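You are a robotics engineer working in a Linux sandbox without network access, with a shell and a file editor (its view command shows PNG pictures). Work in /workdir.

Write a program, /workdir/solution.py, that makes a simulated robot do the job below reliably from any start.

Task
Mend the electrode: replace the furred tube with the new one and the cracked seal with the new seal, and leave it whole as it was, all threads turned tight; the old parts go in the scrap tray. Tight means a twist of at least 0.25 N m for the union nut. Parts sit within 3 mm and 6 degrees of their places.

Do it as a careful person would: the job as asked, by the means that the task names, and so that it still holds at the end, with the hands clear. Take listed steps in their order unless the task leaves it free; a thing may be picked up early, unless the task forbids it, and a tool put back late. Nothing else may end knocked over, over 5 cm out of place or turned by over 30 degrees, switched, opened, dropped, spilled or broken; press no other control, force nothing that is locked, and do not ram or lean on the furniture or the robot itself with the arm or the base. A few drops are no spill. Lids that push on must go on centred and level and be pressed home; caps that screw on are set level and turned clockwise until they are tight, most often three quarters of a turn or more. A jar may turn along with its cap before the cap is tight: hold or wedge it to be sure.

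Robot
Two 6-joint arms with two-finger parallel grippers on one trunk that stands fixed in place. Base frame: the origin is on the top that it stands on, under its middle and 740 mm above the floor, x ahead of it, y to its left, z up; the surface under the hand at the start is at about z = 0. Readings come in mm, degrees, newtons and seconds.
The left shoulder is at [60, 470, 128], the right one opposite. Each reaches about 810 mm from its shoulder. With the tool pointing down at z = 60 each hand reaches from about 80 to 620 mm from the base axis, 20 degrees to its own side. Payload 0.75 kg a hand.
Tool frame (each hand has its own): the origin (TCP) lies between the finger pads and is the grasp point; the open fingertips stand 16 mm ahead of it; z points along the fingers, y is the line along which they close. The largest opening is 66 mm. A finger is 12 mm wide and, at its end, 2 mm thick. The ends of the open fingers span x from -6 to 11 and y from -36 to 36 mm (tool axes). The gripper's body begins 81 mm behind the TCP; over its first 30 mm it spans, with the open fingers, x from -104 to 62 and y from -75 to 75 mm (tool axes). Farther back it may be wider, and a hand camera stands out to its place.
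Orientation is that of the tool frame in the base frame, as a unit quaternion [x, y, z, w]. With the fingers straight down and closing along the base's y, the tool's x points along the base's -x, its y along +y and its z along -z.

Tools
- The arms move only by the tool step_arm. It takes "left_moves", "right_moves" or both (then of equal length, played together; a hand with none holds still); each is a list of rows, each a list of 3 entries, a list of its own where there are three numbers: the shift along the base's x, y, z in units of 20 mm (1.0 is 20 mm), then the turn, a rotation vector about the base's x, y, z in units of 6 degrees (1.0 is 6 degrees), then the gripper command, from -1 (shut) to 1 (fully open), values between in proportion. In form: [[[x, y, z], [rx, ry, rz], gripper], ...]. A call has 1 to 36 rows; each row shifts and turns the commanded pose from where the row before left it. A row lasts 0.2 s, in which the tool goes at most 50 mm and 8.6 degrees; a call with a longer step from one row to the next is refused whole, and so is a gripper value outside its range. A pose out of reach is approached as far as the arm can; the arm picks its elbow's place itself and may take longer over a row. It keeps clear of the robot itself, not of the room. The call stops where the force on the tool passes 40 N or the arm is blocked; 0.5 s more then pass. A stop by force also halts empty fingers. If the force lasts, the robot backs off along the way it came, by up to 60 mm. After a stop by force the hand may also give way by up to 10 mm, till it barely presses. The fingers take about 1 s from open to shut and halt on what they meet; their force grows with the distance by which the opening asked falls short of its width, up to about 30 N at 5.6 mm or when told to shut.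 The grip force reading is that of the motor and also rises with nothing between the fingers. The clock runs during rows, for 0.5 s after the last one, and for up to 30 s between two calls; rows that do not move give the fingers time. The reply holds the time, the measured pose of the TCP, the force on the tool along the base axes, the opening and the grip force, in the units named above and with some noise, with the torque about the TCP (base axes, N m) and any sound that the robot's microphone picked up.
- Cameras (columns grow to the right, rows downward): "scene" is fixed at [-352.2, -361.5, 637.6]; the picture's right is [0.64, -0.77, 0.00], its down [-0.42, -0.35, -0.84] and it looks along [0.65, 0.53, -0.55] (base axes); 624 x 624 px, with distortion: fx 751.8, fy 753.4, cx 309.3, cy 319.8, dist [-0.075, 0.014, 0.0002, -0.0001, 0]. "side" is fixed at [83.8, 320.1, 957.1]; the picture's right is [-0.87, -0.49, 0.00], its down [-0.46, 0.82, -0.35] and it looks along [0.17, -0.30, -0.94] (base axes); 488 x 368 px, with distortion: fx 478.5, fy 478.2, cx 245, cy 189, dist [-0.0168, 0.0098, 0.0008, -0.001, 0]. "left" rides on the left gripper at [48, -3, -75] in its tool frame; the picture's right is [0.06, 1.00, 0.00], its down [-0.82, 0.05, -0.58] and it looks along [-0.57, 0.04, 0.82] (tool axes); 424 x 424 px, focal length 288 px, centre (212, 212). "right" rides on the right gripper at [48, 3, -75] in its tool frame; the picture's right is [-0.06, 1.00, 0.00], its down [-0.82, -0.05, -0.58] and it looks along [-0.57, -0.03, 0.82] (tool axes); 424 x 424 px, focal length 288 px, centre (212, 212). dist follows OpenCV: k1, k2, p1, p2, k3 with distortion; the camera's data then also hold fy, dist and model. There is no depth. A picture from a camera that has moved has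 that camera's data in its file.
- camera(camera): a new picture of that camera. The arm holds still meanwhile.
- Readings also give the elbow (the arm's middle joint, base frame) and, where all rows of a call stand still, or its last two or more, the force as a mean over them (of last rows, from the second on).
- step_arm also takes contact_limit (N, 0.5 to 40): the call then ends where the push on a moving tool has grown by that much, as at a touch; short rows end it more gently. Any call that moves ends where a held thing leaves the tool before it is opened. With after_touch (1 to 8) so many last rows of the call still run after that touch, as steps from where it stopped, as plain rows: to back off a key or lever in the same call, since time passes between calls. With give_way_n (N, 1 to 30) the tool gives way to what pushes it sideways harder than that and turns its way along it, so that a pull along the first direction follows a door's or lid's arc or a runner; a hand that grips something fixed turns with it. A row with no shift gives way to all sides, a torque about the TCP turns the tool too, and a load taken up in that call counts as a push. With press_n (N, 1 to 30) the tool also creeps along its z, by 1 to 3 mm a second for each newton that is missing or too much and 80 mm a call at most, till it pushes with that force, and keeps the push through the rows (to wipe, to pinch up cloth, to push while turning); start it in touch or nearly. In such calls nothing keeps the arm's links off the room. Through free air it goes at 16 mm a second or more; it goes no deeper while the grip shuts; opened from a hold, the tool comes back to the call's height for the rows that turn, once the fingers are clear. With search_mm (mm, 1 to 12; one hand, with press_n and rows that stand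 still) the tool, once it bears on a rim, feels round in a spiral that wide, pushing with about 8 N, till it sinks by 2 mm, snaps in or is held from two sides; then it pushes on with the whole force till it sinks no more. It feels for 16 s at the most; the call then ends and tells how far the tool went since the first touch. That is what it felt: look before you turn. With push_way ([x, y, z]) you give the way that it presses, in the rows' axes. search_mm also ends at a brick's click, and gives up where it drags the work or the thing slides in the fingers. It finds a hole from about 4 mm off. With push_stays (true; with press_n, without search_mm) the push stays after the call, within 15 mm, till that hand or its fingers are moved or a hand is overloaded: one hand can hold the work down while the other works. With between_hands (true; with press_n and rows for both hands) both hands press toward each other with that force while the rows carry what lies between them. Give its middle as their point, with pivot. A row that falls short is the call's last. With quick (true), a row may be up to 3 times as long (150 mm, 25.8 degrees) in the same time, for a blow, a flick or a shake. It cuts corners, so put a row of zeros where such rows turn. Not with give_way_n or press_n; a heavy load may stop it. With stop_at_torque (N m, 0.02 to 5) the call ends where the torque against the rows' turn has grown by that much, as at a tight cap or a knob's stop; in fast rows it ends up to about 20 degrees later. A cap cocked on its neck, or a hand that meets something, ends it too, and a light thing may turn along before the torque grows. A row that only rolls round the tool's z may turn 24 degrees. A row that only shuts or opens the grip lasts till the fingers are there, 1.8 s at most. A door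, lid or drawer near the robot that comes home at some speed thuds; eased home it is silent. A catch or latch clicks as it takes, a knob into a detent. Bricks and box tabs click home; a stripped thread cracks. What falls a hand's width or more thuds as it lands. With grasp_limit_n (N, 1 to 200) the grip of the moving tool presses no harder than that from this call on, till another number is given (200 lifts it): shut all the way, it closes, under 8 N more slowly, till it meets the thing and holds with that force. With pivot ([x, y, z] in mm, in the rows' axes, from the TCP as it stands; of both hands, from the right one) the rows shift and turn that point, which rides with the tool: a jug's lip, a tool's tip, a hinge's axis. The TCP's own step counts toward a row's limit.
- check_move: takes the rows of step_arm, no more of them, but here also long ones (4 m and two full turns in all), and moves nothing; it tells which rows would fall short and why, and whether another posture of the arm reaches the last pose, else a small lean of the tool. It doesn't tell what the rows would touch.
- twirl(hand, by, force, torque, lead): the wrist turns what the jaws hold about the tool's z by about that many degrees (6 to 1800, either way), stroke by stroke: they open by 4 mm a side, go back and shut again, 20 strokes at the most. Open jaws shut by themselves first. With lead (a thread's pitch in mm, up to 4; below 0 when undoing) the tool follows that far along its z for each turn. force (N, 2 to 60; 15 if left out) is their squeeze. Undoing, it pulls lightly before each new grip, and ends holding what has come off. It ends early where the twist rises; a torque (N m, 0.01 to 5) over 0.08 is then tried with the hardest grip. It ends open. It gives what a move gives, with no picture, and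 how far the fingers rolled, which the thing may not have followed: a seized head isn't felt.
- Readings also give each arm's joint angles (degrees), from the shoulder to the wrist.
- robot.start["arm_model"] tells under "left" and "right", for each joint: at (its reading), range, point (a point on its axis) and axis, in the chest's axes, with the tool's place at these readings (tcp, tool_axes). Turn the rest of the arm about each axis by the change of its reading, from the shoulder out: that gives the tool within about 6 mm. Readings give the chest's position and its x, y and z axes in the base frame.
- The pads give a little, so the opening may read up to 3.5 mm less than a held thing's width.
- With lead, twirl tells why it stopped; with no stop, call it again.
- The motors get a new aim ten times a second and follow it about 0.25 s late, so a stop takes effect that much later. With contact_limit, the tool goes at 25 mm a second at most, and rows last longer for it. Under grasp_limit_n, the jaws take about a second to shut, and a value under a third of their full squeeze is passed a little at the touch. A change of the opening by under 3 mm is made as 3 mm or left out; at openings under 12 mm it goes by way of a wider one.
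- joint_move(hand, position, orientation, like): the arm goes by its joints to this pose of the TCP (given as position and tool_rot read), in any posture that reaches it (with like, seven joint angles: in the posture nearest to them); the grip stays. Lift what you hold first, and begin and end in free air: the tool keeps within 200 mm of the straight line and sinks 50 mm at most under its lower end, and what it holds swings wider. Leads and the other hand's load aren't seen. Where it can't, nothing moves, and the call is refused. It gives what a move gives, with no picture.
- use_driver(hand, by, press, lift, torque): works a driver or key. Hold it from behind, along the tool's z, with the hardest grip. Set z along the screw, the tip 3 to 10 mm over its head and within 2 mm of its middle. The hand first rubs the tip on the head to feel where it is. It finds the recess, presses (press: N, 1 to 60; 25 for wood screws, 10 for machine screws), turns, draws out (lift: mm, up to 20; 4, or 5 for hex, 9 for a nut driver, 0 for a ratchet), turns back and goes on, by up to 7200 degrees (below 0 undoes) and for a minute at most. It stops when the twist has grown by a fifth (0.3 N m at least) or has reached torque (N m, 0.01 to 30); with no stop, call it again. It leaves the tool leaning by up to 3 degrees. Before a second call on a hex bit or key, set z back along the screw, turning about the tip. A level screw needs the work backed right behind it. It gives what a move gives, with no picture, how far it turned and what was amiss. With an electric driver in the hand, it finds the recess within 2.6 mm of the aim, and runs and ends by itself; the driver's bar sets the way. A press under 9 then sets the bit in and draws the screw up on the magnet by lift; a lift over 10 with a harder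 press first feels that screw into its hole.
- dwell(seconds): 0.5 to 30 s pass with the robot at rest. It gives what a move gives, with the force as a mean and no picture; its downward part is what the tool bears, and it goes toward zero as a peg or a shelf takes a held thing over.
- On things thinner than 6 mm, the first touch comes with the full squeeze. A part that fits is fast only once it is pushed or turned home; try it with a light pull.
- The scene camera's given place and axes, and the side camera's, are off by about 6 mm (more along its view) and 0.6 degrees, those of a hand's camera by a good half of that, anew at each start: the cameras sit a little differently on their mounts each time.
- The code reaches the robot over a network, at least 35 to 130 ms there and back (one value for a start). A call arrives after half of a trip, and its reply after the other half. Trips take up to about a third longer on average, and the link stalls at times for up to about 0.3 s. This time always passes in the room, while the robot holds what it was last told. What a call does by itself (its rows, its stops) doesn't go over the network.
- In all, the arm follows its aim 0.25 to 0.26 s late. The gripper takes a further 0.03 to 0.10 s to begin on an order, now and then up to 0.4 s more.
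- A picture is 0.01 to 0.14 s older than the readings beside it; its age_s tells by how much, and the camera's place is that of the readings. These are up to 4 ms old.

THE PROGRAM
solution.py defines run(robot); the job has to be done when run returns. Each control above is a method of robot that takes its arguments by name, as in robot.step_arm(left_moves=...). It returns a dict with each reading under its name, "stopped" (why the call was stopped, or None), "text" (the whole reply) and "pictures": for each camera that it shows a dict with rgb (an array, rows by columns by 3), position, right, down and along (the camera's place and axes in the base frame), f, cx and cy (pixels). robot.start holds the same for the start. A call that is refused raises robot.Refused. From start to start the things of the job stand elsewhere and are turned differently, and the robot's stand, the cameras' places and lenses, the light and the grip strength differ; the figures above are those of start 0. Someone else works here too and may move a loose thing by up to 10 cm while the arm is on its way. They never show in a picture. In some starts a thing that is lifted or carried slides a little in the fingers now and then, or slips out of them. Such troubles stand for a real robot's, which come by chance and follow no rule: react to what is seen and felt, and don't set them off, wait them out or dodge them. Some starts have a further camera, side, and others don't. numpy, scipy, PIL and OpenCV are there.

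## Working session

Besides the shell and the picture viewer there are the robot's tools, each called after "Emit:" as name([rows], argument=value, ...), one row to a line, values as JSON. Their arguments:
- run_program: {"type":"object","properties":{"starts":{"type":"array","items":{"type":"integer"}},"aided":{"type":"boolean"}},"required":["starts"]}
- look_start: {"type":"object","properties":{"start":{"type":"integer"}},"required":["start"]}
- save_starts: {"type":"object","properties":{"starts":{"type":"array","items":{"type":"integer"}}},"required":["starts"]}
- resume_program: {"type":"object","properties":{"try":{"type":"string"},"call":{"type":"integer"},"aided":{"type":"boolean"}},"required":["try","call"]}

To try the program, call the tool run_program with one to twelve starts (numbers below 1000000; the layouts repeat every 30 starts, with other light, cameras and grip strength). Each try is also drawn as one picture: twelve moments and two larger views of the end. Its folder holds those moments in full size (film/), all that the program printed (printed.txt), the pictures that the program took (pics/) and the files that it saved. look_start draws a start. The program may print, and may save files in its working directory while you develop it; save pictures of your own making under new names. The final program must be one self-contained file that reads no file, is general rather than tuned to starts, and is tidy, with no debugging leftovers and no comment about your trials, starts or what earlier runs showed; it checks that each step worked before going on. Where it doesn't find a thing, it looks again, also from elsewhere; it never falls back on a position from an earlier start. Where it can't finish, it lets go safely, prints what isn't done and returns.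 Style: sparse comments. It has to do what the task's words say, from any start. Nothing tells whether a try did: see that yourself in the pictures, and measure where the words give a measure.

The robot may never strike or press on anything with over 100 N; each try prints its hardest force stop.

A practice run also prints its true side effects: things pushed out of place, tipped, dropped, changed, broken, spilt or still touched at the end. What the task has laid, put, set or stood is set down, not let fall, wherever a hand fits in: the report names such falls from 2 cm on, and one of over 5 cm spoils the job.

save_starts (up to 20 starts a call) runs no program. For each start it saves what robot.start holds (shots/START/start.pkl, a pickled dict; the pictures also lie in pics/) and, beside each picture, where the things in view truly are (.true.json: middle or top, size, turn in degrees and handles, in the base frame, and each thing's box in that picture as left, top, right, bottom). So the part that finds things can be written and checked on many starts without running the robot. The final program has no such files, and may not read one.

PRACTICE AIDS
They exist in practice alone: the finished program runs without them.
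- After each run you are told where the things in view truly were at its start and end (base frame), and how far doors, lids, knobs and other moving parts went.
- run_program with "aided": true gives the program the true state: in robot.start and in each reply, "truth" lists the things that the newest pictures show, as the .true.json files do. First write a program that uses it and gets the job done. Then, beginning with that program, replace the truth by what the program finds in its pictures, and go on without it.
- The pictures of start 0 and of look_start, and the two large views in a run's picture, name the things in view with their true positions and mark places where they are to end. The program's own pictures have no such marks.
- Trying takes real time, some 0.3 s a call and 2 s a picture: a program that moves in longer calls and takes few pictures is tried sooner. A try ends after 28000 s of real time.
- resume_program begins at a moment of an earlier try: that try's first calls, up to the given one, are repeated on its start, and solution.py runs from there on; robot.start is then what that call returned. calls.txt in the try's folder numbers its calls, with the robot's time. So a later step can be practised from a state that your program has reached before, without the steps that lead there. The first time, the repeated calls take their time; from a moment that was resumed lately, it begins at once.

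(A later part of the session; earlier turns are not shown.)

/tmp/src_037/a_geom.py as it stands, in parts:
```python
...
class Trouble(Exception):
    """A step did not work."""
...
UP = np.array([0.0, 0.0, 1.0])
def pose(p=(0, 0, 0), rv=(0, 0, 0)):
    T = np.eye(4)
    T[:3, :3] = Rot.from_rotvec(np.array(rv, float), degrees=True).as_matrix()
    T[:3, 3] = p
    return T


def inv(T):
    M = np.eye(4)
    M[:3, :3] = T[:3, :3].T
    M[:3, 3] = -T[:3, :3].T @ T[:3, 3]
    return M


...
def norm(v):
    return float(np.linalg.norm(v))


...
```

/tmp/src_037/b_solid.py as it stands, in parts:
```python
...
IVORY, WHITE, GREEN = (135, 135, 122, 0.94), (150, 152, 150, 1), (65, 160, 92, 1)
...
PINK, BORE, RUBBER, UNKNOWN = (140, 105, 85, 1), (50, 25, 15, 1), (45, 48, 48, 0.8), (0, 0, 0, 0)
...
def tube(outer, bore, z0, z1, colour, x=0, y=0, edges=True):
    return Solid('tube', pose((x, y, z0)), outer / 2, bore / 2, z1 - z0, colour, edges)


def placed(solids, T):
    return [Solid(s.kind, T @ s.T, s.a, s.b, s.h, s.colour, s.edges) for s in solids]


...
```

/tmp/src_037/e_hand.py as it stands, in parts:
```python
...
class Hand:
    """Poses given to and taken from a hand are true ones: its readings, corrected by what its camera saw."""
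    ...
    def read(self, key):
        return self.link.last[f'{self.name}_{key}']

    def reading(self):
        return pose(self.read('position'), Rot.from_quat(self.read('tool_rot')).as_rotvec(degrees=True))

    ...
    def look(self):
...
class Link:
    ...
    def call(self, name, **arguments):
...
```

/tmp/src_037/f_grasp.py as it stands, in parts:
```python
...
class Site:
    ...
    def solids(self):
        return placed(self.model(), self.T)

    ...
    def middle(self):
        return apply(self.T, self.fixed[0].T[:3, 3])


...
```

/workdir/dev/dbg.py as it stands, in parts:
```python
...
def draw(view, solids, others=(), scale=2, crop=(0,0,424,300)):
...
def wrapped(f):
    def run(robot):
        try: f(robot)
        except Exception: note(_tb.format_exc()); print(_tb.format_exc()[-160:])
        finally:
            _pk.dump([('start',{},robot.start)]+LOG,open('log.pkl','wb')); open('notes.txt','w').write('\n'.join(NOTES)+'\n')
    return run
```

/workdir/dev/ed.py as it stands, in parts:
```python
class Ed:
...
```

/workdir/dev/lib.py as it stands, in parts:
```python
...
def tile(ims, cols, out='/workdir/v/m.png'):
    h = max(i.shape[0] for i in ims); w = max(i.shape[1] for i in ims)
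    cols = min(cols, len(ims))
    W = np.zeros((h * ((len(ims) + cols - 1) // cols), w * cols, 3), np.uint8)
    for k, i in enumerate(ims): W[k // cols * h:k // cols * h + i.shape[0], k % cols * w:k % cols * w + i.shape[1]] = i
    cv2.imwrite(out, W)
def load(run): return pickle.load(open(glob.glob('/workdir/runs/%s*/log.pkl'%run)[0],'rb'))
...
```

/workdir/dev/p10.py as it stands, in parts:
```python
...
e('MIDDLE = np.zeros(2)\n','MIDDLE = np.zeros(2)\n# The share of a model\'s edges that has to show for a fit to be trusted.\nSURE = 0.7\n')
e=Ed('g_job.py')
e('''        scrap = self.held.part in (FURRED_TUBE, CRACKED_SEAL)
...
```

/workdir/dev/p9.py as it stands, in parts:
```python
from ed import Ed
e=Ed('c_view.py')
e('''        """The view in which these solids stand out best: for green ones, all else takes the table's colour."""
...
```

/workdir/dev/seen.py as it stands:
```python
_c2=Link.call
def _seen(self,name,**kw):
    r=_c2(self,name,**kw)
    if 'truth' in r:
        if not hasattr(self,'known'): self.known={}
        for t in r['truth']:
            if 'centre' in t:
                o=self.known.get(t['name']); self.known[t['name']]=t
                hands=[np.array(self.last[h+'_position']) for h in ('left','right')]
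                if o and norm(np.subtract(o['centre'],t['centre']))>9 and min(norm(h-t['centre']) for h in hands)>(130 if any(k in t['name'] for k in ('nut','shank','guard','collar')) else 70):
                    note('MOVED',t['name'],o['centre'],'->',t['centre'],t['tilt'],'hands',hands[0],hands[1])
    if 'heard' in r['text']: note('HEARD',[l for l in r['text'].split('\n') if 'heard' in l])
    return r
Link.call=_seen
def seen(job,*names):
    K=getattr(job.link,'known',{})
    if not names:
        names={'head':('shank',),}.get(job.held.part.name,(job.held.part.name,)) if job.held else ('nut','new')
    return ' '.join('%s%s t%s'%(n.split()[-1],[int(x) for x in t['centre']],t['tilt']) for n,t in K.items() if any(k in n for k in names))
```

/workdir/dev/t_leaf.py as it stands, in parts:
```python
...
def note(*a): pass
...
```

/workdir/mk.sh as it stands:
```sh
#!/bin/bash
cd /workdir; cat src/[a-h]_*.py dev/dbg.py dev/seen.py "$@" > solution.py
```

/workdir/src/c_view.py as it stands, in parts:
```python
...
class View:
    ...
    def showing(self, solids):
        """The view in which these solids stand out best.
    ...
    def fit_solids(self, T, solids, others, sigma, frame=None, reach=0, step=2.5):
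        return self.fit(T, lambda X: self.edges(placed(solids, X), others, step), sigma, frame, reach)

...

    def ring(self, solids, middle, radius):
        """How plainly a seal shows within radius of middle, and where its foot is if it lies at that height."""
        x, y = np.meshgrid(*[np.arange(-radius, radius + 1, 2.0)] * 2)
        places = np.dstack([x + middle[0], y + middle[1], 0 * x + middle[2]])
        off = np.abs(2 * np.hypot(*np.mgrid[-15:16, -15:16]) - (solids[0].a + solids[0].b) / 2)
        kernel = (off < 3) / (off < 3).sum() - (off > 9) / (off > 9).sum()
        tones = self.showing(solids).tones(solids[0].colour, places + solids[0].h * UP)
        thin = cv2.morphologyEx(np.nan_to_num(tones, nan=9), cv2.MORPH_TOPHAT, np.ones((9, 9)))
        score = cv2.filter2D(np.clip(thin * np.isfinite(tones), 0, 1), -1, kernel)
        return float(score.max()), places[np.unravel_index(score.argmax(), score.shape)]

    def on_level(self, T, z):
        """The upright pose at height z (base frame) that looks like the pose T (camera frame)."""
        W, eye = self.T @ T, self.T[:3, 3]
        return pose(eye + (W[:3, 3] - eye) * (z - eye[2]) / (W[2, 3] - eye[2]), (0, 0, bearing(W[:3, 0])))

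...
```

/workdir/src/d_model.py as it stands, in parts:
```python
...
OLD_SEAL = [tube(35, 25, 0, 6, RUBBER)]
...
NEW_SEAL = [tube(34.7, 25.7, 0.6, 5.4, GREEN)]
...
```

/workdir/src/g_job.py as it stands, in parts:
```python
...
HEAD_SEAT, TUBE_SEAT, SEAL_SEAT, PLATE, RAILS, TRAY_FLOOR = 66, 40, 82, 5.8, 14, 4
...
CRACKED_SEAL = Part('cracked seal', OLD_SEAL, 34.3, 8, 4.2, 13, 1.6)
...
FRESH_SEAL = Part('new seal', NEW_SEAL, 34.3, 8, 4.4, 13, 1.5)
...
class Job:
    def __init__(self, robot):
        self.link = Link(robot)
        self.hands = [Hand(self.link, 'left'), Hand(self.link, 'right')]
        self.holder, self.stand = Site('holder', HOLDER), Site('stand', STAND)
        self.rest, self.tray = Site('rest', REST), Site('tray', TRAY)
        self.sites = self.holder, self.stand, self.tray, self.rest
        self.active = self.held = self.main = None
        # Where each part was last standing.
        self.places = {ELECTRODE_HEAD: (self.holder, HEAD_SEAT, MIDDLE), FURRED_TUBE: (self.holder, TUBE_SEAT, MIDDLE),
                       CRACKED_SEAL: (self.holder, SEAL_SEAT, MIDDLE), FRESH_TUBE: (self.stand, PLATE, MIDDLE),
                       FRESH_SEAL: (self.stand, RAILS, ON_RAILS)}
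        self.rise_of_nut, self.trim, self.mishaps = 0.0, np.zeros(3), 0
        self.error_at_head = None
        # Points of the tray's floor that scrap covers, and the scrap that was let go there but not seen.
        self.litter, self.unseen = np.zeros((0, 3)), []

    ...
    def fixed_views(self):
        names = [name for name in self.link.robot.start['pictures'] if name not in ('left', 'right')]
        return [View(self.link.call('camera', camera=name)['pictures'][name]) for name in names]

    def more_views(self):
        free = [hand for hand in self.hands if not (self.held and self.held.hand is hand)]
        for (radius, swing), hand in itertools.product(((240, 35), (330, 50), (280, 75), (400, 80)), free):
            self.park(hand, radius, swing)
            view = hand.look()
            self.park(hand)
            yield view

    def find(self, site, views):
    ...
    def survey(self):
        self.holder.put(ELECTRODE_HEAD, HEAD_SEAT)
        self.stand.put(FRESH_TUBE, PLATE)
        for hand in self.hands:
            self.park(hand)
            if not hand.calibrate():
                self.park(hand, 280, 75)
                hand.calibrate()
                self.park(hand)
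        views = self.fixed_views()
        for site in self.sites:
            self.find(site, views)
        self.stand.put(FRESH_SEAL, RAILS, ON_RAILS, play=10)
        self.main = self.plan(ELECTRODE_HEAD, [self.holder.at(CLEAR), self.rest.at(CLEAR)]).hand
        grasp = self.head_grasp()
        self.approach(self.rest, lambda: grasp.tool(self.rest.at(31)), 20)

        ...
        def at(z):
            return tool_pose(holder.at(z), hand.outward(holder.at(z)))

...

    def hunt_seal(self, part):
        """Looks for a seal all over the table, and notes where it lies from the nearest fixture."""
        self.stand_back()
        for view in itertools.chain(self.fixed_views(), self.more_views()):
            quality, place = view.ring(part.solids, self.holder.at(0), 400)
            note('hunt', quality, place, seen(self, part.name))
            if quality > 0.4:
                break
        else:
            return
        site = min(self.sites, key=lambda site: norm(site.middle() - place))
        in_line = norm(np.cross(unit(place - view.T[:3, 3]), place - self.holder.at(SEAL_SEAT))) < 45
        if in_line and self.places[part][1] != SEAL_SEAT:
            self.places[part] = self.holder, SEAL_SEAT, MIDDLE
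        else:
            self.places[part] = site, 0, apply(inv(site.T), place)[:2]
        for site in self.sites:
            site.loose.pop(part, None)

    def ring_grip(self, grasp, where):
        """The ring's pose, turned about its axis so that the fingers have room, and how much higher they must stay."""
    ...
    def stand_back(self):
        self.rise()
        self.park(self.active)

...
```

```bash
cd /workdir/dev; python - <<'E'
from ed import Ed
e=Ed('c_view.py')
s=e.s; a=s.index('    def ring(self'); b=s.index('    def on_level')
e(s[a:b],'''    def ring(self, solids, middle, radius, before=None, wanted=lambda places: True):
        """How plainly a seal shows within radius of middle, and where its foot is if it lies at that height.

        What also shows in the view before, of the same fixed camera, does not count.
        """
        x, y = np.meshgrid(*[np.arange(-radius, radius + 1, 2.0)] * 2)
        places = np.dstack([x + middle[0], y + middle[1], 0 * x + middle[2]])
        off = np.abs(2 * np.hypot(*np.mgrid[-15:16, -15:16]) - (solids[0].a + solids[0].b) / 2)
        kernel = (off < 3) / (off < 3).sum() - (off > 9) / (off > 9).sum()

        def tones(view):
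            return view.showing(solids).tones(solids[0].colour, places + solids[0].h * UP)

        now = tones(self)
        thin = cv2.morphologyEx(np.nan_to_num(now, nan=9), cv2.MORPH_TOPHAT, np.ones((9, 9))) * np.isfinite(now)
        new = np.fmin(thin, now - tones(before)) if before else thin
        score = cv2.filter2D(np.clip(new, 0, 1), -1, kernel) * wanted(places)
        return float(score.max()), places[np.unravel_index(score.argmax(), score.shape)]

''')
e=Ed('g_job.py')
s=e.s; a=s.index('    def hunt_seal(self'); b=s.index('        site = min(self.sites')
e(s[a:b],'''    def hunt_seal(self, part):
        """Looks for a seal all over the table, and notes where it lies from the nearest fixture."""
        site, z, xy = self.places[part]

        def wanted(places):
            x, y, elsewhere = places[..., 0], places[..., 1], np.linalg.norm(places - site.at(z, xy), axis=2) > 25
            return elsewhere & (x > 20) & (x < 560) & (np.abs(y) < 440)

        self.stand_back()
        sightings = []
        for view, before in itertools.zip_longest(itertools.chain(self.fixed_views(), self.more_views()), self.first_views):
            quality, place = view.ring(part.solids, np.array([290, 0, 0]), 460, before, wanted)
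            note('hunt', quality, place, seen(self, part.name))
            sightings.append((quality if before else quality - 0.25, place, view))
            if sightings[-1][0] > 0.55:
                break
        quality, place, view = max(sightings, key=lambda s: s[0])
        if quality < 0.35:
            return
''')
e("        if in_line and self.places[part][1] != SEAL_SEAT:","        if in_line and z != SEAL_SEAT:")
e('''        views = self.fixed_views()
        for site in self.sites:
            self.find(site, views)
''','''        self.first_views = self.fixed_views()
        for site in self.sites:
            self.find(site, self.first_views)
''')
e("        self.error_at_head = None\n","        self.error_at_head, self.first_views = None, []\n")
E
cat > t_dark3.py <<'E'
from lib import *
import re
ims=[]
for run,i in (('043_start31',149),('043_start34',160),('043_start36',151),('043_start37',161),('043_start33',140),('043_start35',143),('043_start33',138),('043_start31',138),('043_start34',149)):
    log=load(run); n,kw,r=log[i]
    class RB: start=log[0][2]
    link=Link(RB); H=Hand(link,kw['camera'])
    link.last=[x[2] for x in log[:i] if 'left_position' in x[2]][-1]
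    link.call=lambda *a,**k:r
    v=H.look()
    tr=[t for x in log[:i+1] for t in x[2].get('truth',[]) if 'cracked' in t['name']][-1]
    foot=np.array(tr['centre'])-[0,0,3]
    if i in(138,149) and run[-2:]!='33' and (run,i)!=('043_start31',149): foot=np.array([t for t in log[0][2]['truth'] if 'nut' in t['name']][0]['centre'][:2]+[82])
    out=[]
    for sol in ([tube(35,25,0,6,RUBBER)],[tube(34.7,25.7,0.6,5.4,RUBBER)],[tube(35,25.5,1,5,RUBBER)]):
        sv=v.showing(sol)
        fits=[sv.fit_solids(T,sol,[],(8,8,8,4,4,0.01),frame=T,reach=rc,step=1.5) for T in [inv(v.T)@pose(foot+[0,0,dz]) for dz in(0,5,-5)] for rc in (40,70)]
        T,sh,c=max(fits,key=lambda f:f[1]*f[2]); out.append('%.2f %d %s'%(sh,c,np.round((v.T@T)[:3,3]-foot,1)))
        if sol[0].h<5 and sol[0].h>4.5: ims.append(draw(v,placed(sol,T),scale=1,crop=(0,0,424,300)))
    print(run,i,' | '.join(out))
tile(ims,3)
E
python t_dark3.py
```

```text
043_start31 149 0.48 87 [2.2 8.5 3.3] | 0.45 83 [-2.4 12.5  6.9] | 0.45 82 [-2.4 12.4  7. ]
043_start34 160 0.66 119 [-0.9 -2.8  3. ] | 0.79 142 [-1.1 -3.3  4.3] | 0.80 141 [-1.  -3.1  3.9]
043_start36 151 0.73 133 [ 7.3 -2.5 -5.7] | 0.84 154 [ 6.8 -1.2 -4. ] | 0.72 131 [ 6.8 -1.3 -3.9]
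043_start37 161 0.73 129 [-1.1 -4.4  0.5] | 0.87 155 [-1.7 -5.   2.3] | 0.87 153 [-1.6 -4.8  2. ]
043_start33 140 0.59 110 [-4.2  2.4  1.2] | 0.65 121 [-4.4  1.9  2.2] | 0.72 129 [-4.3  2.1  2.1]
043_start35 143 0.60 108 [ 1.8 -0.9 -1.3] | 0.64 113 [ 1.4 -0.4  0.5] | 0.62 111 [ 1.5 -0.6  0.3]
043_start33 138 0.59 107 [-4.1  1.2  2.1] | 0.71 127 [-4.   2.3  1.7] | 0.72 127 [-3.9  2.5  1.5]
043_start31 138 0.25 44 [2.2 3.2 1.5] | 0.25 44 [ 1.9  2.6 -0.4] | 0.26 44 [1.9 2.9 0.2]
043_start34 149 0.30 54 [-1.2 -6.7 -7.1] | 0.30 54 [-1.5 -7.5 -5.2] | 0.30 52 [-1.4 -7.  -6.4]
```

View /workdir/v/m.png

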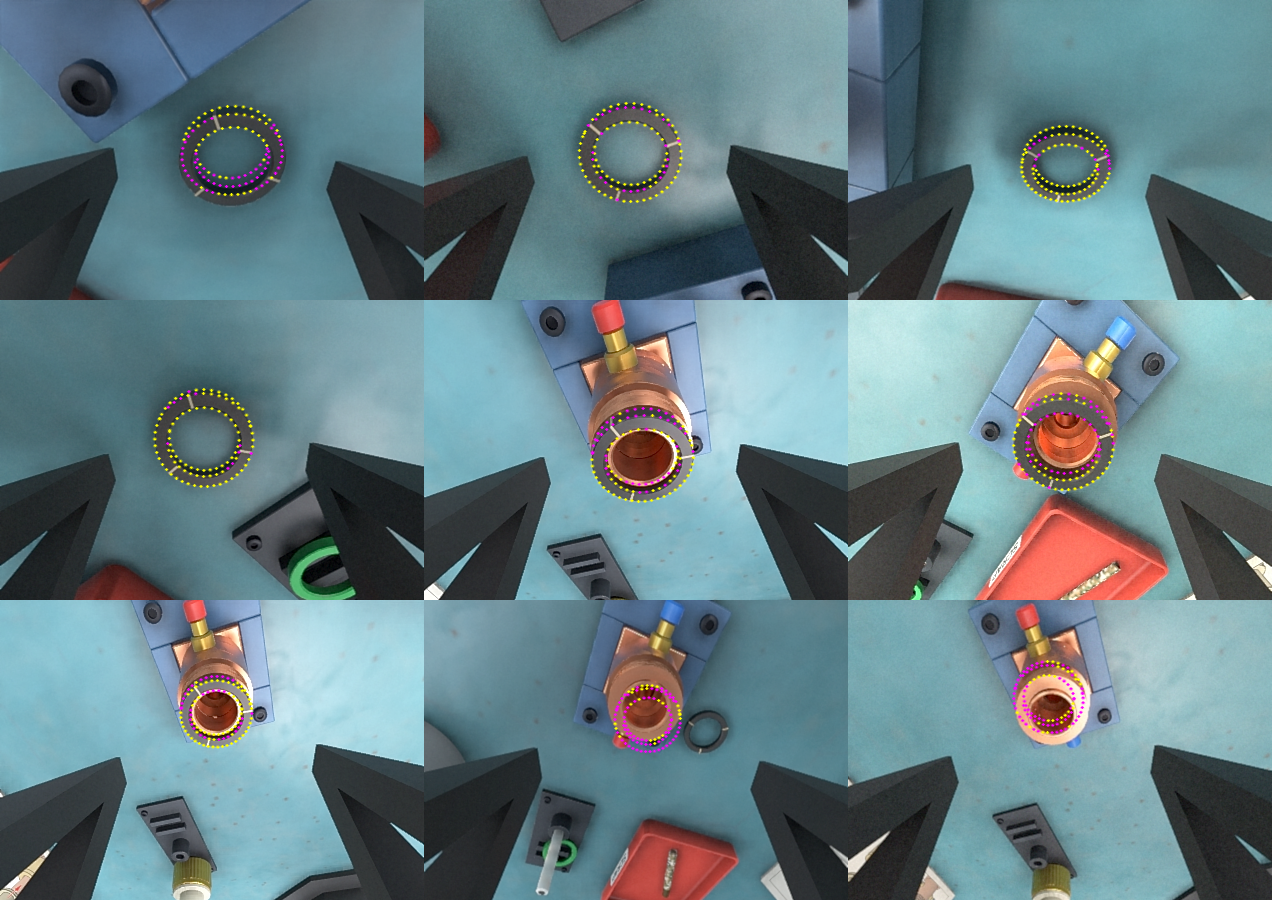

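```bash
cd /workdir/dev; python - <<'E'
from ed import Ed
e=Ed('c_view.py')
e('''        red, green, blue = np.dsplit(self.img, 3)
        if colour == GREEN:
            return np.maximum(green - np.maximum(red, blue), -10) / 50
        value = np.maximum(red, np.maximum(green, blue))
        return np.clip(2 - 2 * value / np.percentile(value, 70), -0.5, 1.6)
''','''        if colour == GREEN:
            return np.maximum(self.img[..., 1:2] - self.img[..., ::2].max(2, keepdims=True), -10) / 50
        vivid = self.img.max(2, keepdims=True) - 0.6 * self.img.min(2, keepdims=True)
        return np.clip(1.7 - 1.7 * vivid / np.percentile(vivid, 70), -0.5, 1.6)
''')
e('''        view, (red, green, blue), colour = copy.copy(self), np.dsplit(self.img, 3), solids[-1].colour
''','''        view, colour = copy.copy(self), solids[-1].colour
''')
e('''        elif colour == WHITE:
''','''        elif colour == WHITE:
            red, _, blue = np.dsplit(self.img, 3)
''')
e=Ed('d_model.py')
e("OLD_SEAL = [tube(35, 25, 0, 6, RUBBER)]","OLD_SEAL = [tube(34.7, 25.7, 0.6, 5.4, RUBBER)]")
E
python t_dark3.py; python t_dark2.py | sed 's/|.*|//'; cat > t_dark4.py <<'E'
from lib import *
W=lambda P:(P[...,0]>20)&(P[...,0]<560)&(abs(P[...,1])<440)
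for run in sorted(glob.glob('/workdir/runs/03[23]*')):
    if 'hunt' not in open(run+'/notes.txt').read(): continue
    log=load(os.path.basename(run)); ref={}; tr=None; o=[]
    for i,(n,kw,r) in enumerate(log):
        for t in r.get('truth',[]):
            if 'new seal' in t['name']: tr=np.array(t['centre'])
        if n=='camera' and kw['camera'] in('scene','side'):
            v=View(r['pictures'][kw['camera']])
            if kw['camera'] not in ref: ref[kw['camera']]=v; continue
            q,p=v.ring(NEW_SEAL,np.array([290,0,0]),460,ref[kw['camera']],W)
            q2,p2=v.ring(NEW_SEAL,np.array([290,0,0]),460,ref[kw['camera']],lambda P:W(P)&(np.linalg.norm(P-tr,axis=2)>45))
            o.append('%s %.2f d%.0f f%.2f'%(kw['camera'],q,norm((p-tr)[:2]),q2))
    print(run[-12:],o[:4])
E
python t_dark4.py
```

```text
043_start31 149 0.47 86 [2.1 8.6 3.6] | 0.45 83 [1.3 8.9 5.4] | 0.42 75 [1.8 8.7 5.1]
043_start34 160 0.64 111 [-0.7 -2.3  2.3] | 0.75 134 [-1.  -3.2  4.1] | 0.78 138 [-1.  -3.1  3.9]
043_start36 151 0.63 116 [ 7.3 -2.4 -5.6] | 0.82 151 [ 6.8 -1.2 -3.9] | 0.75 136 [ 6.8 -1.1 -3.7]
043_start37 161 0.69 120 [-1.  -4.3  0.1] | 0.81 144 [-1.7 -4.9  2.2] | 0.82 143 [-1.5 -4.7  1.8]
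043_start33 140 0.52 97 [-4.2  2.4  1.2] | 0.58 106 [-4.3  1.9  2.3] | 0.67 119 [-4.3  2.1  2.2]
043_start35 143 0.55 101 [ 1.9 -1.  -1.6] | 0.59 107 [ 1.4 -0.4  0.6] | 0.59 105 [ 1.5 -0.6  0.3]
043_start33 138 0.58 104 [-4.   1.5  1.4] | 0.68 121 [-4.   2.2  1.7] | 0.63 111 [-3.9  2.3  1.3]
043_start31 138 0.29 52 [2.4 3.3 1.3] | 0.25 44 [1.8 2.8 0.1] | 0.27 47 [1.7 3.  0.7]
043_start34 149 0.31 57 [-3.4 -7.9  9.1] | 0.28 50 [-1.2 -7.2 -6.4] | 0.29 49 [-0.7 -6.3 -8.8]
start31 140 scene 0.54/0.30 [280 -28]  0.58/0.30 [280 -28]
start31 141 side 0.47/0.27 [174 176]  0.49/0.26 [282 -80]
start34 151 scene 0.90/0.37 [356 258]  0.93/0.39 [356 258]
start34 152 side 0.51/0.34 [316 374]  0.52/0.39 [318 374]
start36 142 scene 0.94/0.25 [252 312]  0.94/0.22 [176 -42]
start36 143 side 0.44/0.30 [236 370]  0.44/0.34 [138 126]
start37 150 scene 0.90/0.30 [328  64]  0.91/0.32 [324 158]
start37 151 side 0.42/0.34 [384 318]  0.43/0.35 [384 318]
start54 148 scene 0.56/0.38 [242 246]  0.68/0.33 [ 308 -264]
start54 149 side 0.19/0.30 [180  10]  0.21/0.37 [180   6]
032_start135 ['scene 0.99 d4 f0.09', 'side 0.65 d3 f0.07']
032_start138 ['scene 0.99 d19 f0.17', 'side 0.99 d11 f0.19']
032_start143 ['scene 0.99 d12 f0.08', 'side 1.00 d8 f0.09']
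032_start144 ['scene 0.58 d7 f0.07', 'side 0.82 d8 f0.11']
032_start145 ['scene 0.59 d4 f0.11', 'side 0.87 d4 f0.06']
032_start146 ['scene 0.96 d17 f0.12', 'side 0.96 d5 f0.08']
032_start147 ['scene 0.99 d13 f0.15', 'side 0.15 d6 f0.05']
032_start148 ['scene 0.98 d4 f0.19', 'side 0.99 d4 f0.08']
033_start135 ['scene 0.99 d4 f0.10', 'side 0.60 d2 f0.06']
033_start146 ['scene 0.98 d17 f0.13', 'side 0.97 d4 f0.09']
033_start148 ['scene 0.98 d6 f0.18', 'side 0.99 d5 f0.09']
033_start151 ['scene 1.00 d8 f0.12', 'side 0.88 d10 f0.13']
033_start152 ['scene 1.00 d38 f0.49', 'side 0.97 d10 f0.10']
033_start153 ['scene 0.89 d7 f0.07', 'side 0.88 d11 f0.06']
033_start154 ['scene 0.99 d10 f0.12', 'side 0.96 d6 f0.10']
033_start155 ['scene 0.99 d6 f0.17', 'side 0.98 d11 f0.10', 'scene 1.00 d5 f0.17', 'side 0.99 d11 f0.10']
```

```bash
cd /workdir/dev; cat > t_dark5.py <<'E'
from lib import *
ims=[]
for run,i in (('043_start31',149),):
    log=load(run); n,kw,r=log[i]
    class RB: start=log[0][2]
    link=Link(RB); H=Hand(link,kw['camera'])
    link.last=[x[2] for x in log[:i] if 'left_position' in x[2]][-1]
    link.call=lambda *a,**k:r
    v=H.look()
    tr=[t for x in log[:i+1] for t in x[2].get('truth',[]) if 'cracked' in t['name']][-1]
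    foot=np.array(tr['centre'])-[0,0,3]
    sol=OLD_SEAL; sv=v.showing(sol)
    for dz in (0,4,8,12,-4):
      for rc in (0,16,40):
        g=v.ring(sol,foot+[0,0,dz],30)[1] if rc<40 else foot+[0,0,dz]
        T=inv(v.T)@pose(g); T,sh,c=sv.fit_solids(T,sol,[],(4,4,1.2,2,2,0.01),frame=T,reach=rc,step=1.5)
        print(dz,rc,'%.2f'%sh,np.round((v.T@T)[:3,3]-foot,1))
    ims=[cv2.resize(np.clip(x*1.5,0,255).astype(np.uint8)[50:250,130:330,::-1],None,fx=3,fy=3) for x in (v.img,sv.img)]
tile(ims,3)
E
python t_dark5.py
```

```text
0 0 0.32 [ 0.5 10.5 -0.3]
0 16 0.38 [ 3.5 12.4  2.2]
0 40 0.34 [2.7 7.5 1.6]
4 0 0.57 [-2.1 12.4 11.2]
4 16 0.35 [ 0.3 12.5  7.1]
4 40 0.40 [1.8 8.5 4.2]
8 0 0.71 [-2.9 12.7 12.7]
8 16 0.71 [-2.9 12.7 12.7]
8 40 0.41 [1.3 8.9 5.7]
12 0 0.71 [-3.2 12.8 13.4]
12 16 0.71 [-3.2 12.8 13.4]
12 40 0.71 [-3.2 12.8 13.4]
-4 0 0.30 [ 1.4 10.1 -2.2]
-4 16 0.32 [ 4.   5.9 -2.7]
-4 40 0.31 [ 4.   5.9 -2.5]
```

```bash
cd /workdir/dev; cat > e17.py <<'E'
# deliberate drops at random points of the carries
_play=Hand.play
STATE={'job':None}; LEFT={}
def play(self,rows,**o):
    job=STATE['job']; part=job and job.held and job.held.part
    if part in LEFT and job.held.hand is self and not o:
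        if LEFT[part]<len(rows):
            k=LEFT.pop(part); g=2*(part.width+9)/66-1
            _play(self,rows[:k]+[[r[0],r[1],g] for r in rows[k:k+2]])
            self.link.call('step_arm',**{self.name+'_moves':[[[0,0,0],[0,0,0],-1]]*2})
            self.command,self.command_known=self.reading(),False
            note('DROPPED',part.name,self.pose()[:3,3],seen(job,part.name))
            raise Trouble('the held thing left the tool')
        LEFT[part]-=len(rows)
    return _play(self,rows,**o)
Hand.play=play
_init=Job.__init__
def init(self,robot):
    _init(self,robot); STATE['job']=self
    rng=np.random.default_rng(int(abs(robot.start['left_position'][0])*10))
    for part,(a,b) in DROPS.items(): LEFT[part]=int(rng.integers(a,b))
Job.__init__=init
DROPS={CRACKED_SEAL:(12,32),FRESH_SEAL:(4,30)}
run=wrapped(run)
E
cd ..; ./mk.sh dev/e17.py; cat > dr.sh <<'E'
#!/bin/bash
for d in /workdir/runs/$1_*; do echo "--- $(basename $d) $(tail -1 $d/printed.txt | cut -c1-70)"; grep -v '^ ' $d/notes.txt | grep -E "DROPPED|RETRY|hunt|took .*seal|Error|STOP.*(force|block)${2:+|$2}" | sed -E 's/ tube\[.*//; s/ shank\[.*//' | grep -v 'RETRY the held' | cut -c1-110 | head -${3:-24}; done
E
chmod +x dr.sh
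```

```text
(no output)
```

Emit:
run_program(starts=[38,39,40,41,42,43,44,45,46,54], aided=true)

```text
start 38: the program ran to its end; ended at 524 s after 394 calls; force stops 0; side effects: none; picture: runs/044_start38/film.png
truly, at the start (base frame, mm): new tube middle [240.0, -62.0, 49.0], turned -90.0 degrees; new seal middle [240.0, -112.0, 17.0], turned -90.0 degrees; electrode shank middle [260.0, 100.0, 113.0], turned -90.0 degrees; spatter guard middle [260.0, 100.0, 122.0], turned -90.0 degrees; union nut middle [260.0, 100.0, 91.0], turned -90.0 degrees; electrode tip middle [260.0, 100.0, 162.0], turned -90.0 degrees; scrap tray top [337.0, -70.0, 4.0], turned -83.0 degrees; electrode holder middle [260.0, 100.0, 43.0], turned -90.0 degrees; scrap tray middle [337.0, -70.0, 13.0], turned -83.0 degrees; leaflet middle [525.0, 256.0, 133.0], turned -77.0 degrees
truly, at the end (base frame, mm): new tube middle [260.0, 100.0, 83.0], turned -79.0 degrees; new seal middle [260.0, 100.0, 85.0], turned 55.0 degrees; electrode shank middle [260.0, 100.0, 113.0], turned -89.0 degrees; spatter guard middle [260.0, 100.0, 121.0], turned -128.0 degrees; union nut middle [260.0, 100.0, 90.0], turned -128.0 degrees; electrode tip middle [260.0, 100.0, 162.0], turned -89.0 degrees; furred tube middle [351.0, -73.0, 9.0], turned -163.0 degrees; cracked seal middle [322.0, -86.0, 7.0], turned -66.0 degrees; scrap tray top [339.0, -73.0, 4.0], turned -83.0 degrees; leaflet middle [525.0, 256.0, 133.0], turned -77.0 degrees; electrode holder middle [260.0, 100.0, 43.0], turned -90.0 degrees; scrap tray middle [339.0, -73.0, 13.0], turned -83.0 degrees
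The electrode is mended.

start 39: the program ran to its end; ended at 386 s after 311 calls; force stops 0; side effects: el seal old was dropped, not set down; picture: runs/044_start39/film.png
truly, at the start (base frame, mm): new tube middle [240.0, -62.0, 49.0], turned -90.0 degrees; new seal middle [240.0, -112.0, 17.0], turned -90.0 degrees; electrode shank middle [260.0, 100.0, 113.0], turned -90.0 degrees; spatter guard middle [260.0, 100.0, 122.0], turned -90.0 degrees; union nut middle [260.0, 100.0, 91.0], turned -90.0 degrees; electrode tip middle [260.0, 100.0, 162.0], turned -90.0 degrees; scrap tray top [340.0, -75.0, 4.0], turned -103.0 degrees; electrode holder middle [260.0, 100.0, 43.0], turned -90.0 degrees; scrap tray middle [340.0, -75.0, 13.0], turned -103.0 degrees; leaflet middle [597.0, 163.0, 133.0], turned -98.0 degrees
truly, at the end (base frame, mm): new tube middle [240.0, -62.0, 49.0], turned -90.0 degrees; new seal middle [240.0, -112.0, 17.0], turned -90.0 degrees; electrode shank middle [351.0, 333.0, 53.0], turned -54.0 degrees; spatter guard middle [351.0, 332.0, 62.0], turned 97.0 degrees; union nut middle [352.0, 332.0, 31.0], turned 100.0 degrees; electrode tip middle [351.0, 333.0, 102.0], turned -54.0 degrees; furred tube middle [370.0, -58.0, 9.0], turned -11.0 degrees; cracked seal middle [339.0, -15.0, 7.0], turned -122.0 degrees; scrap tray top [352.0, -58.0, 4.0], turned -104.0 degrees; electrode holder middle [260.0, 100.0, 43.0], turned -90.0 degrees; scrap tray middle [352.0, -58.0, 13.0], turned -104.0 degrees; leaflet middle [597.0, 163.0, 133.0], turned -98.0 degrees
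Stopped: the hand does not come to the cracked seal. Not done: laying the cracked seal in the tray, fitting the new tube, fitting the new seal, putting the head back, tightening the union nut, taking the hands clear.

start 40: the program ran to its end; ended at 402 s after 324 calls; force stops 0; side effects: none; picture: runs/044_start40/film.png
truly, at the start (base frame, mm): new tube middle [140.0, -12.0, 49.0], turned -90.0 degrees; new seal middle [140.0, -62.0, 17.0], turned -90.0 degrees; electrode shank middle [160.0, 150.0, 113.0], turned -90.0 degrees; spatter guard middle [160.0, 150.0, 122.0], turned -90.0 degrees; union nut middle [160.0, 150.0, 91.0], turned -90.0 degrees; electrode tip middle [160.0, 150.0, 162.0], turned -90.0 degrees; scrap tray top [270.0, -50.0, 4.0], turned -90.0 degrees; leaflet middle [375.0, 268.0, 133.0], turned -94.0 degrees; electrode holder middle [160.0, 150.0, 43.0], turned -90.0 degrees
truly, at the end (base frame, mm): new tube middle [160.0, 151.0, 83.0], turned -83.0 degrees; new seal middle [-2.0, -92.0, 3.0], turned -42.0 degrees; electrode shank middle [251.0, 382.0, 53.0], turned -42.0 degrees; spatter guard middle [251.0, 382.0, 62.0], turned 110.0 degrees; union nut middle [251.0, 382.0, 31.0], turned 110.0 degrees; electrode tip middle [251.0, 382.0, 102.0], turned -42.0 degrees; furred tube middle [284.0, -56.0, 9.0], turned -159.0 degrees; cracked seal middle [246.0, -71.0, 7.0], turned -103.0 degrees; scrap tray top [271.0, -55.0, 4.0], turned -90.0 degrees; leaflet middle [375.0, 268.0, 133.0], turned -94.0 degrees; electrode holder middle [160.0, 150.0, 43.0], turned -90.0 degrees; scrap tray middle [271.0, -55.0, 13.0], turned -90.0 degrees
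Stopped: the new seal is not where it was. Not done: fitting the new seal, putting the head back, tightening the union nut, taking the hands clear.

start 41: the program ran to its end; ended at 310 s after 210 calls; force stops 1, the hardest at 41 N; side effects: none; picture: runs/044_start41/film.png
truly, at the start (base frame, mm): new tube middle [140.0, -162.0, 49.0], turned -90.0 degrees; new seal middle [140.0, -212.0, 17.0], turned -90.0 degrees; electrode shank middle [160.0, 0.0, 113.0], turned -90.0 degrees; spatter guard middle [160.0, 0.0, 122.0], turned -90.0 degrees; union nut middle [160.0, 0.0, 91.0], turned -90.0 degrees; electrode tip middle [160.0, 0.0, 162.0], turned -90.0 degrees; scrap tray top [270.0, -200.0, 4.0], turned -90.0 degrees; scrap tray middle [270.0, -200.0, 13.0], turned -90.0 degrees; electrode holder middle [160.0, 0.0, 43.0], turned -90.0 degrees; leaflet middle [418.0, 144.0, 133.0], turned -102.0 degrees
truly, at the end (base frame, mm): new tube middle [140.0, -162.0, 49.0], turned -90.0 degrees; new seal middle [140.0, -212.0, 17.0], turned -90.0 degrees; electrode shank middle [249.0, 233.0, 53.0], turned -64.0 degrees; spatter guard middle [250.0, 233.0, 62.0], turned 84.0 degrees; union nut middle [250.0, 232.0, 31.0], turned 85.0 degrees; electrode tip middle [249.0, 233.0, 102.0], turned -64.0 degrees; furred tube middle [321.0, -164.0, 9.0], turned 169.0 degrees; cracked seal middle [302.0, -224.0, 7.0], turned 158.0 degrees; scrap tray top [279.0, -163.0, 4.0], turned -101.0 degrees; leaflet middle [418.0, 144.0, 133.0], turned -102.0 degrees; scrap tray middle [279.0, -163.0, 13.0], turned -101.0 degrees; electrode holder middle [160.0, 0.0, 43.0], turned -90.0 degrees
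Stopped: lost sight of the tray. Not done: laying the cracked seal in the tray, fitting the new tube, fitting the new seal, putting the head back, tightening the union nut, taking the hands clear.

start 42: the program ran to its end; ended at 497 s after 384 calls; force stops 0; side effects: none; picture: runs/044_start42/film.png
truly, at the start (base frame, mm): new tube middle [190.0, -112.0, 49.0], turned -90.0 degrees; new seal middle [190.0, -162.0, 17.0], turned -90.0 degrees; electrode shank middle [210.0, 50.0, 113.0], turned -90.0 degrees; spatter guard middle [210.0, 50.0, 122.0], turned -90.0 degrees; union nut middle [210.0, 50.0, 91.0], turned -90.0 degrees; electrode tip middle [210.0, 50.0, 162.0], turned -90.0 degrees; scrap tray top [320.0, -150.0, 4.0], turned -90.0 degrees; electrode holder middle [210.0, 50.0, 43.0], turned -90.0 degrees; scrap tray middle [320.0, -150.0, 13.0], turned -90.0 degrees; leaflet middle [554.0, 122.0, 133.0], turned -100.0 degrees
truly, at the end (base frame, mm): new tube middle [210.0, 50.0, 83.0], turned -88.0 degrees; new seal middle [210.0, 51.0, 85.0], turned -39.0 degrees; electrode shank middle [210.0, 50.0, 113.0], turned -91.0 degrees; spatter guard middle [210.0, 50.0, 121.0], turned -137.0 degrees; union nut middle [210.0, 50.0, 90.0], turned -137.0 degrees; electrode tip middle [210.0, 50.0, 162.0], turned -91.0 degrees; furred tube middle [316.0, -122.0, 9.0], turned -24.0 degrees; cracked seal middle [334.0, -185.0, 7.0], turned -33.0 degrees; scrap tray top [323.0, -146.0, 4.0], turned -90.0 degrees; scrap tray middle [323.0, -146.0, 13.0], turned -90.0 degrees; electrode holder middle [210.0, 50.0, 43.0], turned -90.0 degrees; leaflet middle [554.0, 122.0, 133.0], turned -100.0 degrees
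The electrode is mended.

start 43: the program ran to its end; ended at 573 s after 440 calls; force stops 0; side effects: none; picture: runs/044_start43/film.png
truly, at the start (base frame, mm): new tube middle [190.0, -112.0, 49.0], turned -90.0 degrees; new seal middle [190.0, -162.0, 17.0], turned -90.0 degrees; electrode shank middle [210.0, 50.0, 113.0], turned -90.0 degrees; spatter guard middle [210.0, 50.0, 122.0], turned -90.0 degrees; union nut middle [210.0, 50.0, 91.0], turned -90.0 degrees; electrode tip middle [210.0, 50.0, 162.0], turned -90.0 degrees; scrap tray top [320.0, -150.0, 4.0], turned -90.0 degrees; electrode holder middle [210.0, 50.0, 43.0], turned -90.0 degrees; leaflet middle [441.0, 176.0, 133.0], turned -84.0 degrees; scrap tray middle [320.0, -150.0, 13.0], turned -90.0 degrees
truly, at the end (base frame, mm): new tube middle [210.0, 50.0, 83.0], turned -89.0 degrees; new seal middle [210.0, 50.0, 85.0], turned -56.0 degrees; electrode shank middle [210.0, 50.0, 113.0], turned -91.0 degrees; spatter guard middle [210.0, 50.0, 121.0], turned -138.0 degrees; union nut middle [210.0, 50.0, 90.0], turned -137.0 degrees; electrode tip middle [210.0, 50.0, 162.0], turned -91.0 degrees; furred tube middle [294.0, -141.0, 8.0], turned -17.0 degrees; cracked seal middle [329.0, -156.0, 7.0], turned 120.0 degrees; scrap tray top [321.0, -146.0, 4.0], turned -90.0 degrees; leaflet middle [441.0, 176.0, 133.0], turned -84.0 degrees; scrap tray middle [321.0, -146.0, 13.0], turned -90.0 degrees; electrode holder middle [210.0, 50.0, 43.0], turned -91.0 degrees
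The electrode is mended.

start 44: the program ran to its end; ended at 523 s after 397 calls; force stops 0; side effects: none; picture: runs/044_start44/film.png
truly, at the start (base frame, mm): new tube middle [240.0, -162.0, 49.0], turned -90.0 degrees; new seal middle [242.0, -209.0, 17.0], turned -93.0 degrees; electrode shank middle [260.0, 0.0, 113.0], turned -90.0 degrees; spatter guard middle [260.0, 0.0, 122.0], turned -90.0 degrees; union nut middle [260.0, 0.0, 91.0], turned -90.0 degrees; electrode tip middle [260.0, 0.0, 162.0], turned -90.0 degrees; scrap tray top [370.0, -200.0, 4.0], turned -90.0 degrees; scrap tray middle [370.0, -200.0, 13.0], turned -90.0 degrees; electrode holder middle [260.0, 0.0, 43.0], turned -90.0 degrees; leaflet middle [593.0, -52.0, 133.0], turned -105.0 degrees
truly, at the end (base frame, mm): new tube middle [260.0, 0.0, 83.0], turned -82.0 degrees; new seal middle [260.0, 1.0, 85.0], turned -1.0 degrees; electrode shank middle [260.0, 0.0, 113.0], turned -90.0 degrees; spatter guard middle [260.0, 0.0, 121.0], turned -136.0 degrees; union nut middle [260.0, 0.0, 90.0], turned -136.0 degrees; electrode tip middle [260.0, 0.0, 162.0], turned -90.0 degrees; furred tube middle [354.0, -224.0, 8.0], turned 157.0 degrees; cracked seal middle [385.0, -213.0, 7.0], turned 157.0 degrees; scrap tray top [371.0, -198.0, 4.0], turned -90.0 degrees; scrap tray middle [371.0, -198.0, 13.0], turned -90.0 degrees; electrode holder middle [260.0, 0.0, 43.0], turned -90.0 degrees
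The electrode is mended.

start 45: the program ran to its end; ended at 524 s after 373 calls; force stops 0; side effects: none; picture: runs/044_start45/film.png
truly, at the start (base frame, mm): new tube middle [240.0, -62.0, 49.0], turned -90.0 degrees; new seal middle [240.0, -112.0, 17.0], turned -90.0 degrees; electrode shank middle [260.0, 100.0, 113.0], turned -90.0 degrees; spatter guard middle [260.0, 100.0, 122.0], turned -90.0 degrees; union nut middle [260.0, 100.0, 91.0], turned -90.0 degrees; electrode tip middle [260.0, 100.0, 162.0], turned -90.0 degrees; scrap tray top [370.0, -100.0, 4.0], turned -90.0 degrees; electrode holder middle [260.0, 100.0, 43.0], turned -90.0 degrees; leaflet middle [504.0, 216.0, 133.0], turned -96.0 degrees; scrap tray middle [370.0, -100.0, 13.0], turned -90.0 degrees
truly, at the end (base frame, mm): new tube middle [260.0, 100.0, 83.0], turned -80.0 degrees; new seal middle [260.0, 101.0, 85.0], turned -71.0 degrees; electrode shank middle [260.0, 100.0, 113.0], turned -92.0 degrees; spatter guard middle [260.0, 100.0, 121.0], turned -135.0 degrees; union nut middle [260.0, 100.0, 90.0], turned -135.0 degrees; electrode tip middle [260.0, 100.0, 162.0], turned -92.0 degrees; furred tube middle [341.0, -97.0, 9.0], turned 156.0 degrees; cracked seal middle [381.0, -131.0, 7.0], turned -116.0 degrees; scrap tray top [372.0, -98.0, 4.0], turned -90.0 degrees; leaflet middle [504.0, 216.0, 133.0], turned -96.0 degrees; electrode holder middle [260.0, 100.0, 43.0], turned -91.0 degrees; scrap tray middle [372.0, -98.0, 13.0], turned -90.0 degrees
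The electrode is mended.

start 46: the program ran to its end; ended at 570 s after 455 calls; force stops 0; side effects: none; picture: runs/044_start46/film.png
truly, at the start (base frame, mm): new tube middle [240.0, -112.0, 49.0], turned -90.0 degrees; new seal middle [240.0, -162.0, 17.0], turned -90.0 degrees; electrode shank middle [260.0, 50.0, 113.0], turned -90.0 degrees; spatter guard middle [260.0, 50.0, 122.0], turned -90.0 degrees; union nut middle [260.0, 50.0, 91.0], turned -90.0 degrees; electrode tip middle [260.0, 50.0, 162.0], turned -90.0 degrees; scrap tray top [370.0, -150.0, 4.0], turned -90.0 degrees; electrode holder middle [260.0, 50.0, 43.0], turned -90.0 degrees; scrap tray middle [370.0, -150.0, 13.0], turned -90.0 degrees; leaflet middle [531.0, 202.0, 133.0], turned -77.0 degrees
truly, at the end (base frame, mm): new tube middle [260.0, 50.0, 83.0], turned -85.0 degrees; new seal middle [260.0, 50.0, 85.0], turned -75.0 degrees; electrode shank middle [260.0, 50.0, 113.0], turned -92.0 degrees; spatter guard middle [260.0, 50.0, 121.0], turned -132.0 degrees; union nut middle [260.0, 50.0, 90.0], turned -133.0 degrees; electrode tip middle [260.0, 50.0, 162.0], turned -92.0 degrees; furred tube middle [357.0, -147.0, 9.0], turned -22.0 degrees; cracked seal middle [392.0, -151.0, 7.0], turned -38.0 degrees; scrap tray top [372.0, -147.0, 4.0], turned -90.0 degrees; leaflet middle [531.0, 202.0, 133.0], turned -77.0 degrees; scrap tray middle [372.0, -147.0, 13.0], turned -90.0 degrees; electrode holder middle [260.0, 50.0, 43.0], turned -91.0 degrees
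The electrode is mended.

start 54: the program ran to its end; ended at 411 s after 309 calls; force stops 0; side effects: none; picture: runs/044_start54/film.png
truly, at the start (base frame, mm): new tube middle [140.0, -162.0, 49.0], turned -90.0 degrees; new seal middle [140.0, -212.0, 17.0], turned -90.0 degrees; electrode shank middle [160.0, 0.0, 113.0], turned -90.0 degrees; spatter guard middle [160.0, 0.0, 122.0], turned -90.0 degrees; union nut middle [160.0, 0.0, 91.0], turned -90.0 degrees; electrode tip middle [160.0, 0.0, 162.0], turned -90.0 degrees; scrap tray top [152.0, -301.0, 4.0], turned 180.0 degrees; scrap tray middle [152.0, -301.0, 13.0], turned 180.0 degrees
truly, at the end (base frame, mm): new tube middle [140.0, -162.0, 49.0], turned -90.0 degrees; new seal middle [140.0, -212.0, 17.0], turned -90.0 degrees; electrode shank middle [265.0, 283.0, 22.0], turned 14.0 degrees; spatter guard middle [257.0, 318.0, 22.0], turned 13.0 degrees; union nut middle [265.0, 282.0, 24.0], turned -168.0 degrees; electrode tip middle [254.0, 331.0, 22.0], turned 14.0 degrees; furred tube middle [159.0, 1.0, 83.0], turned -90.0 degrees; cracked seal middle [160.0, 0.0, 85.0], turned -90.0 degrees; scrap tray top [152.0, -301.0, 4.0], turned 180.0 degrees; scrap tray middle [152.0, -301.0, 13.0], turned 180.0 degrees; leaflet middle [494.0, 56.0, 133.0], turned -88.0 degrees; electrode holder middle [160.0, 0.0, 43.0], turned -90.0 degrees
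Stopped: stopped in row 2 (left hand): the arm was blocked (hand on something outside); the commanded pose is now the measured one. Not done: standing the head in its rest, laying the furred tube in the tray, laying the cracked seal in the tray, fitting the new tube, fitting the new seal, putting the head back, tightening the union nut, taking the hands clear.
```

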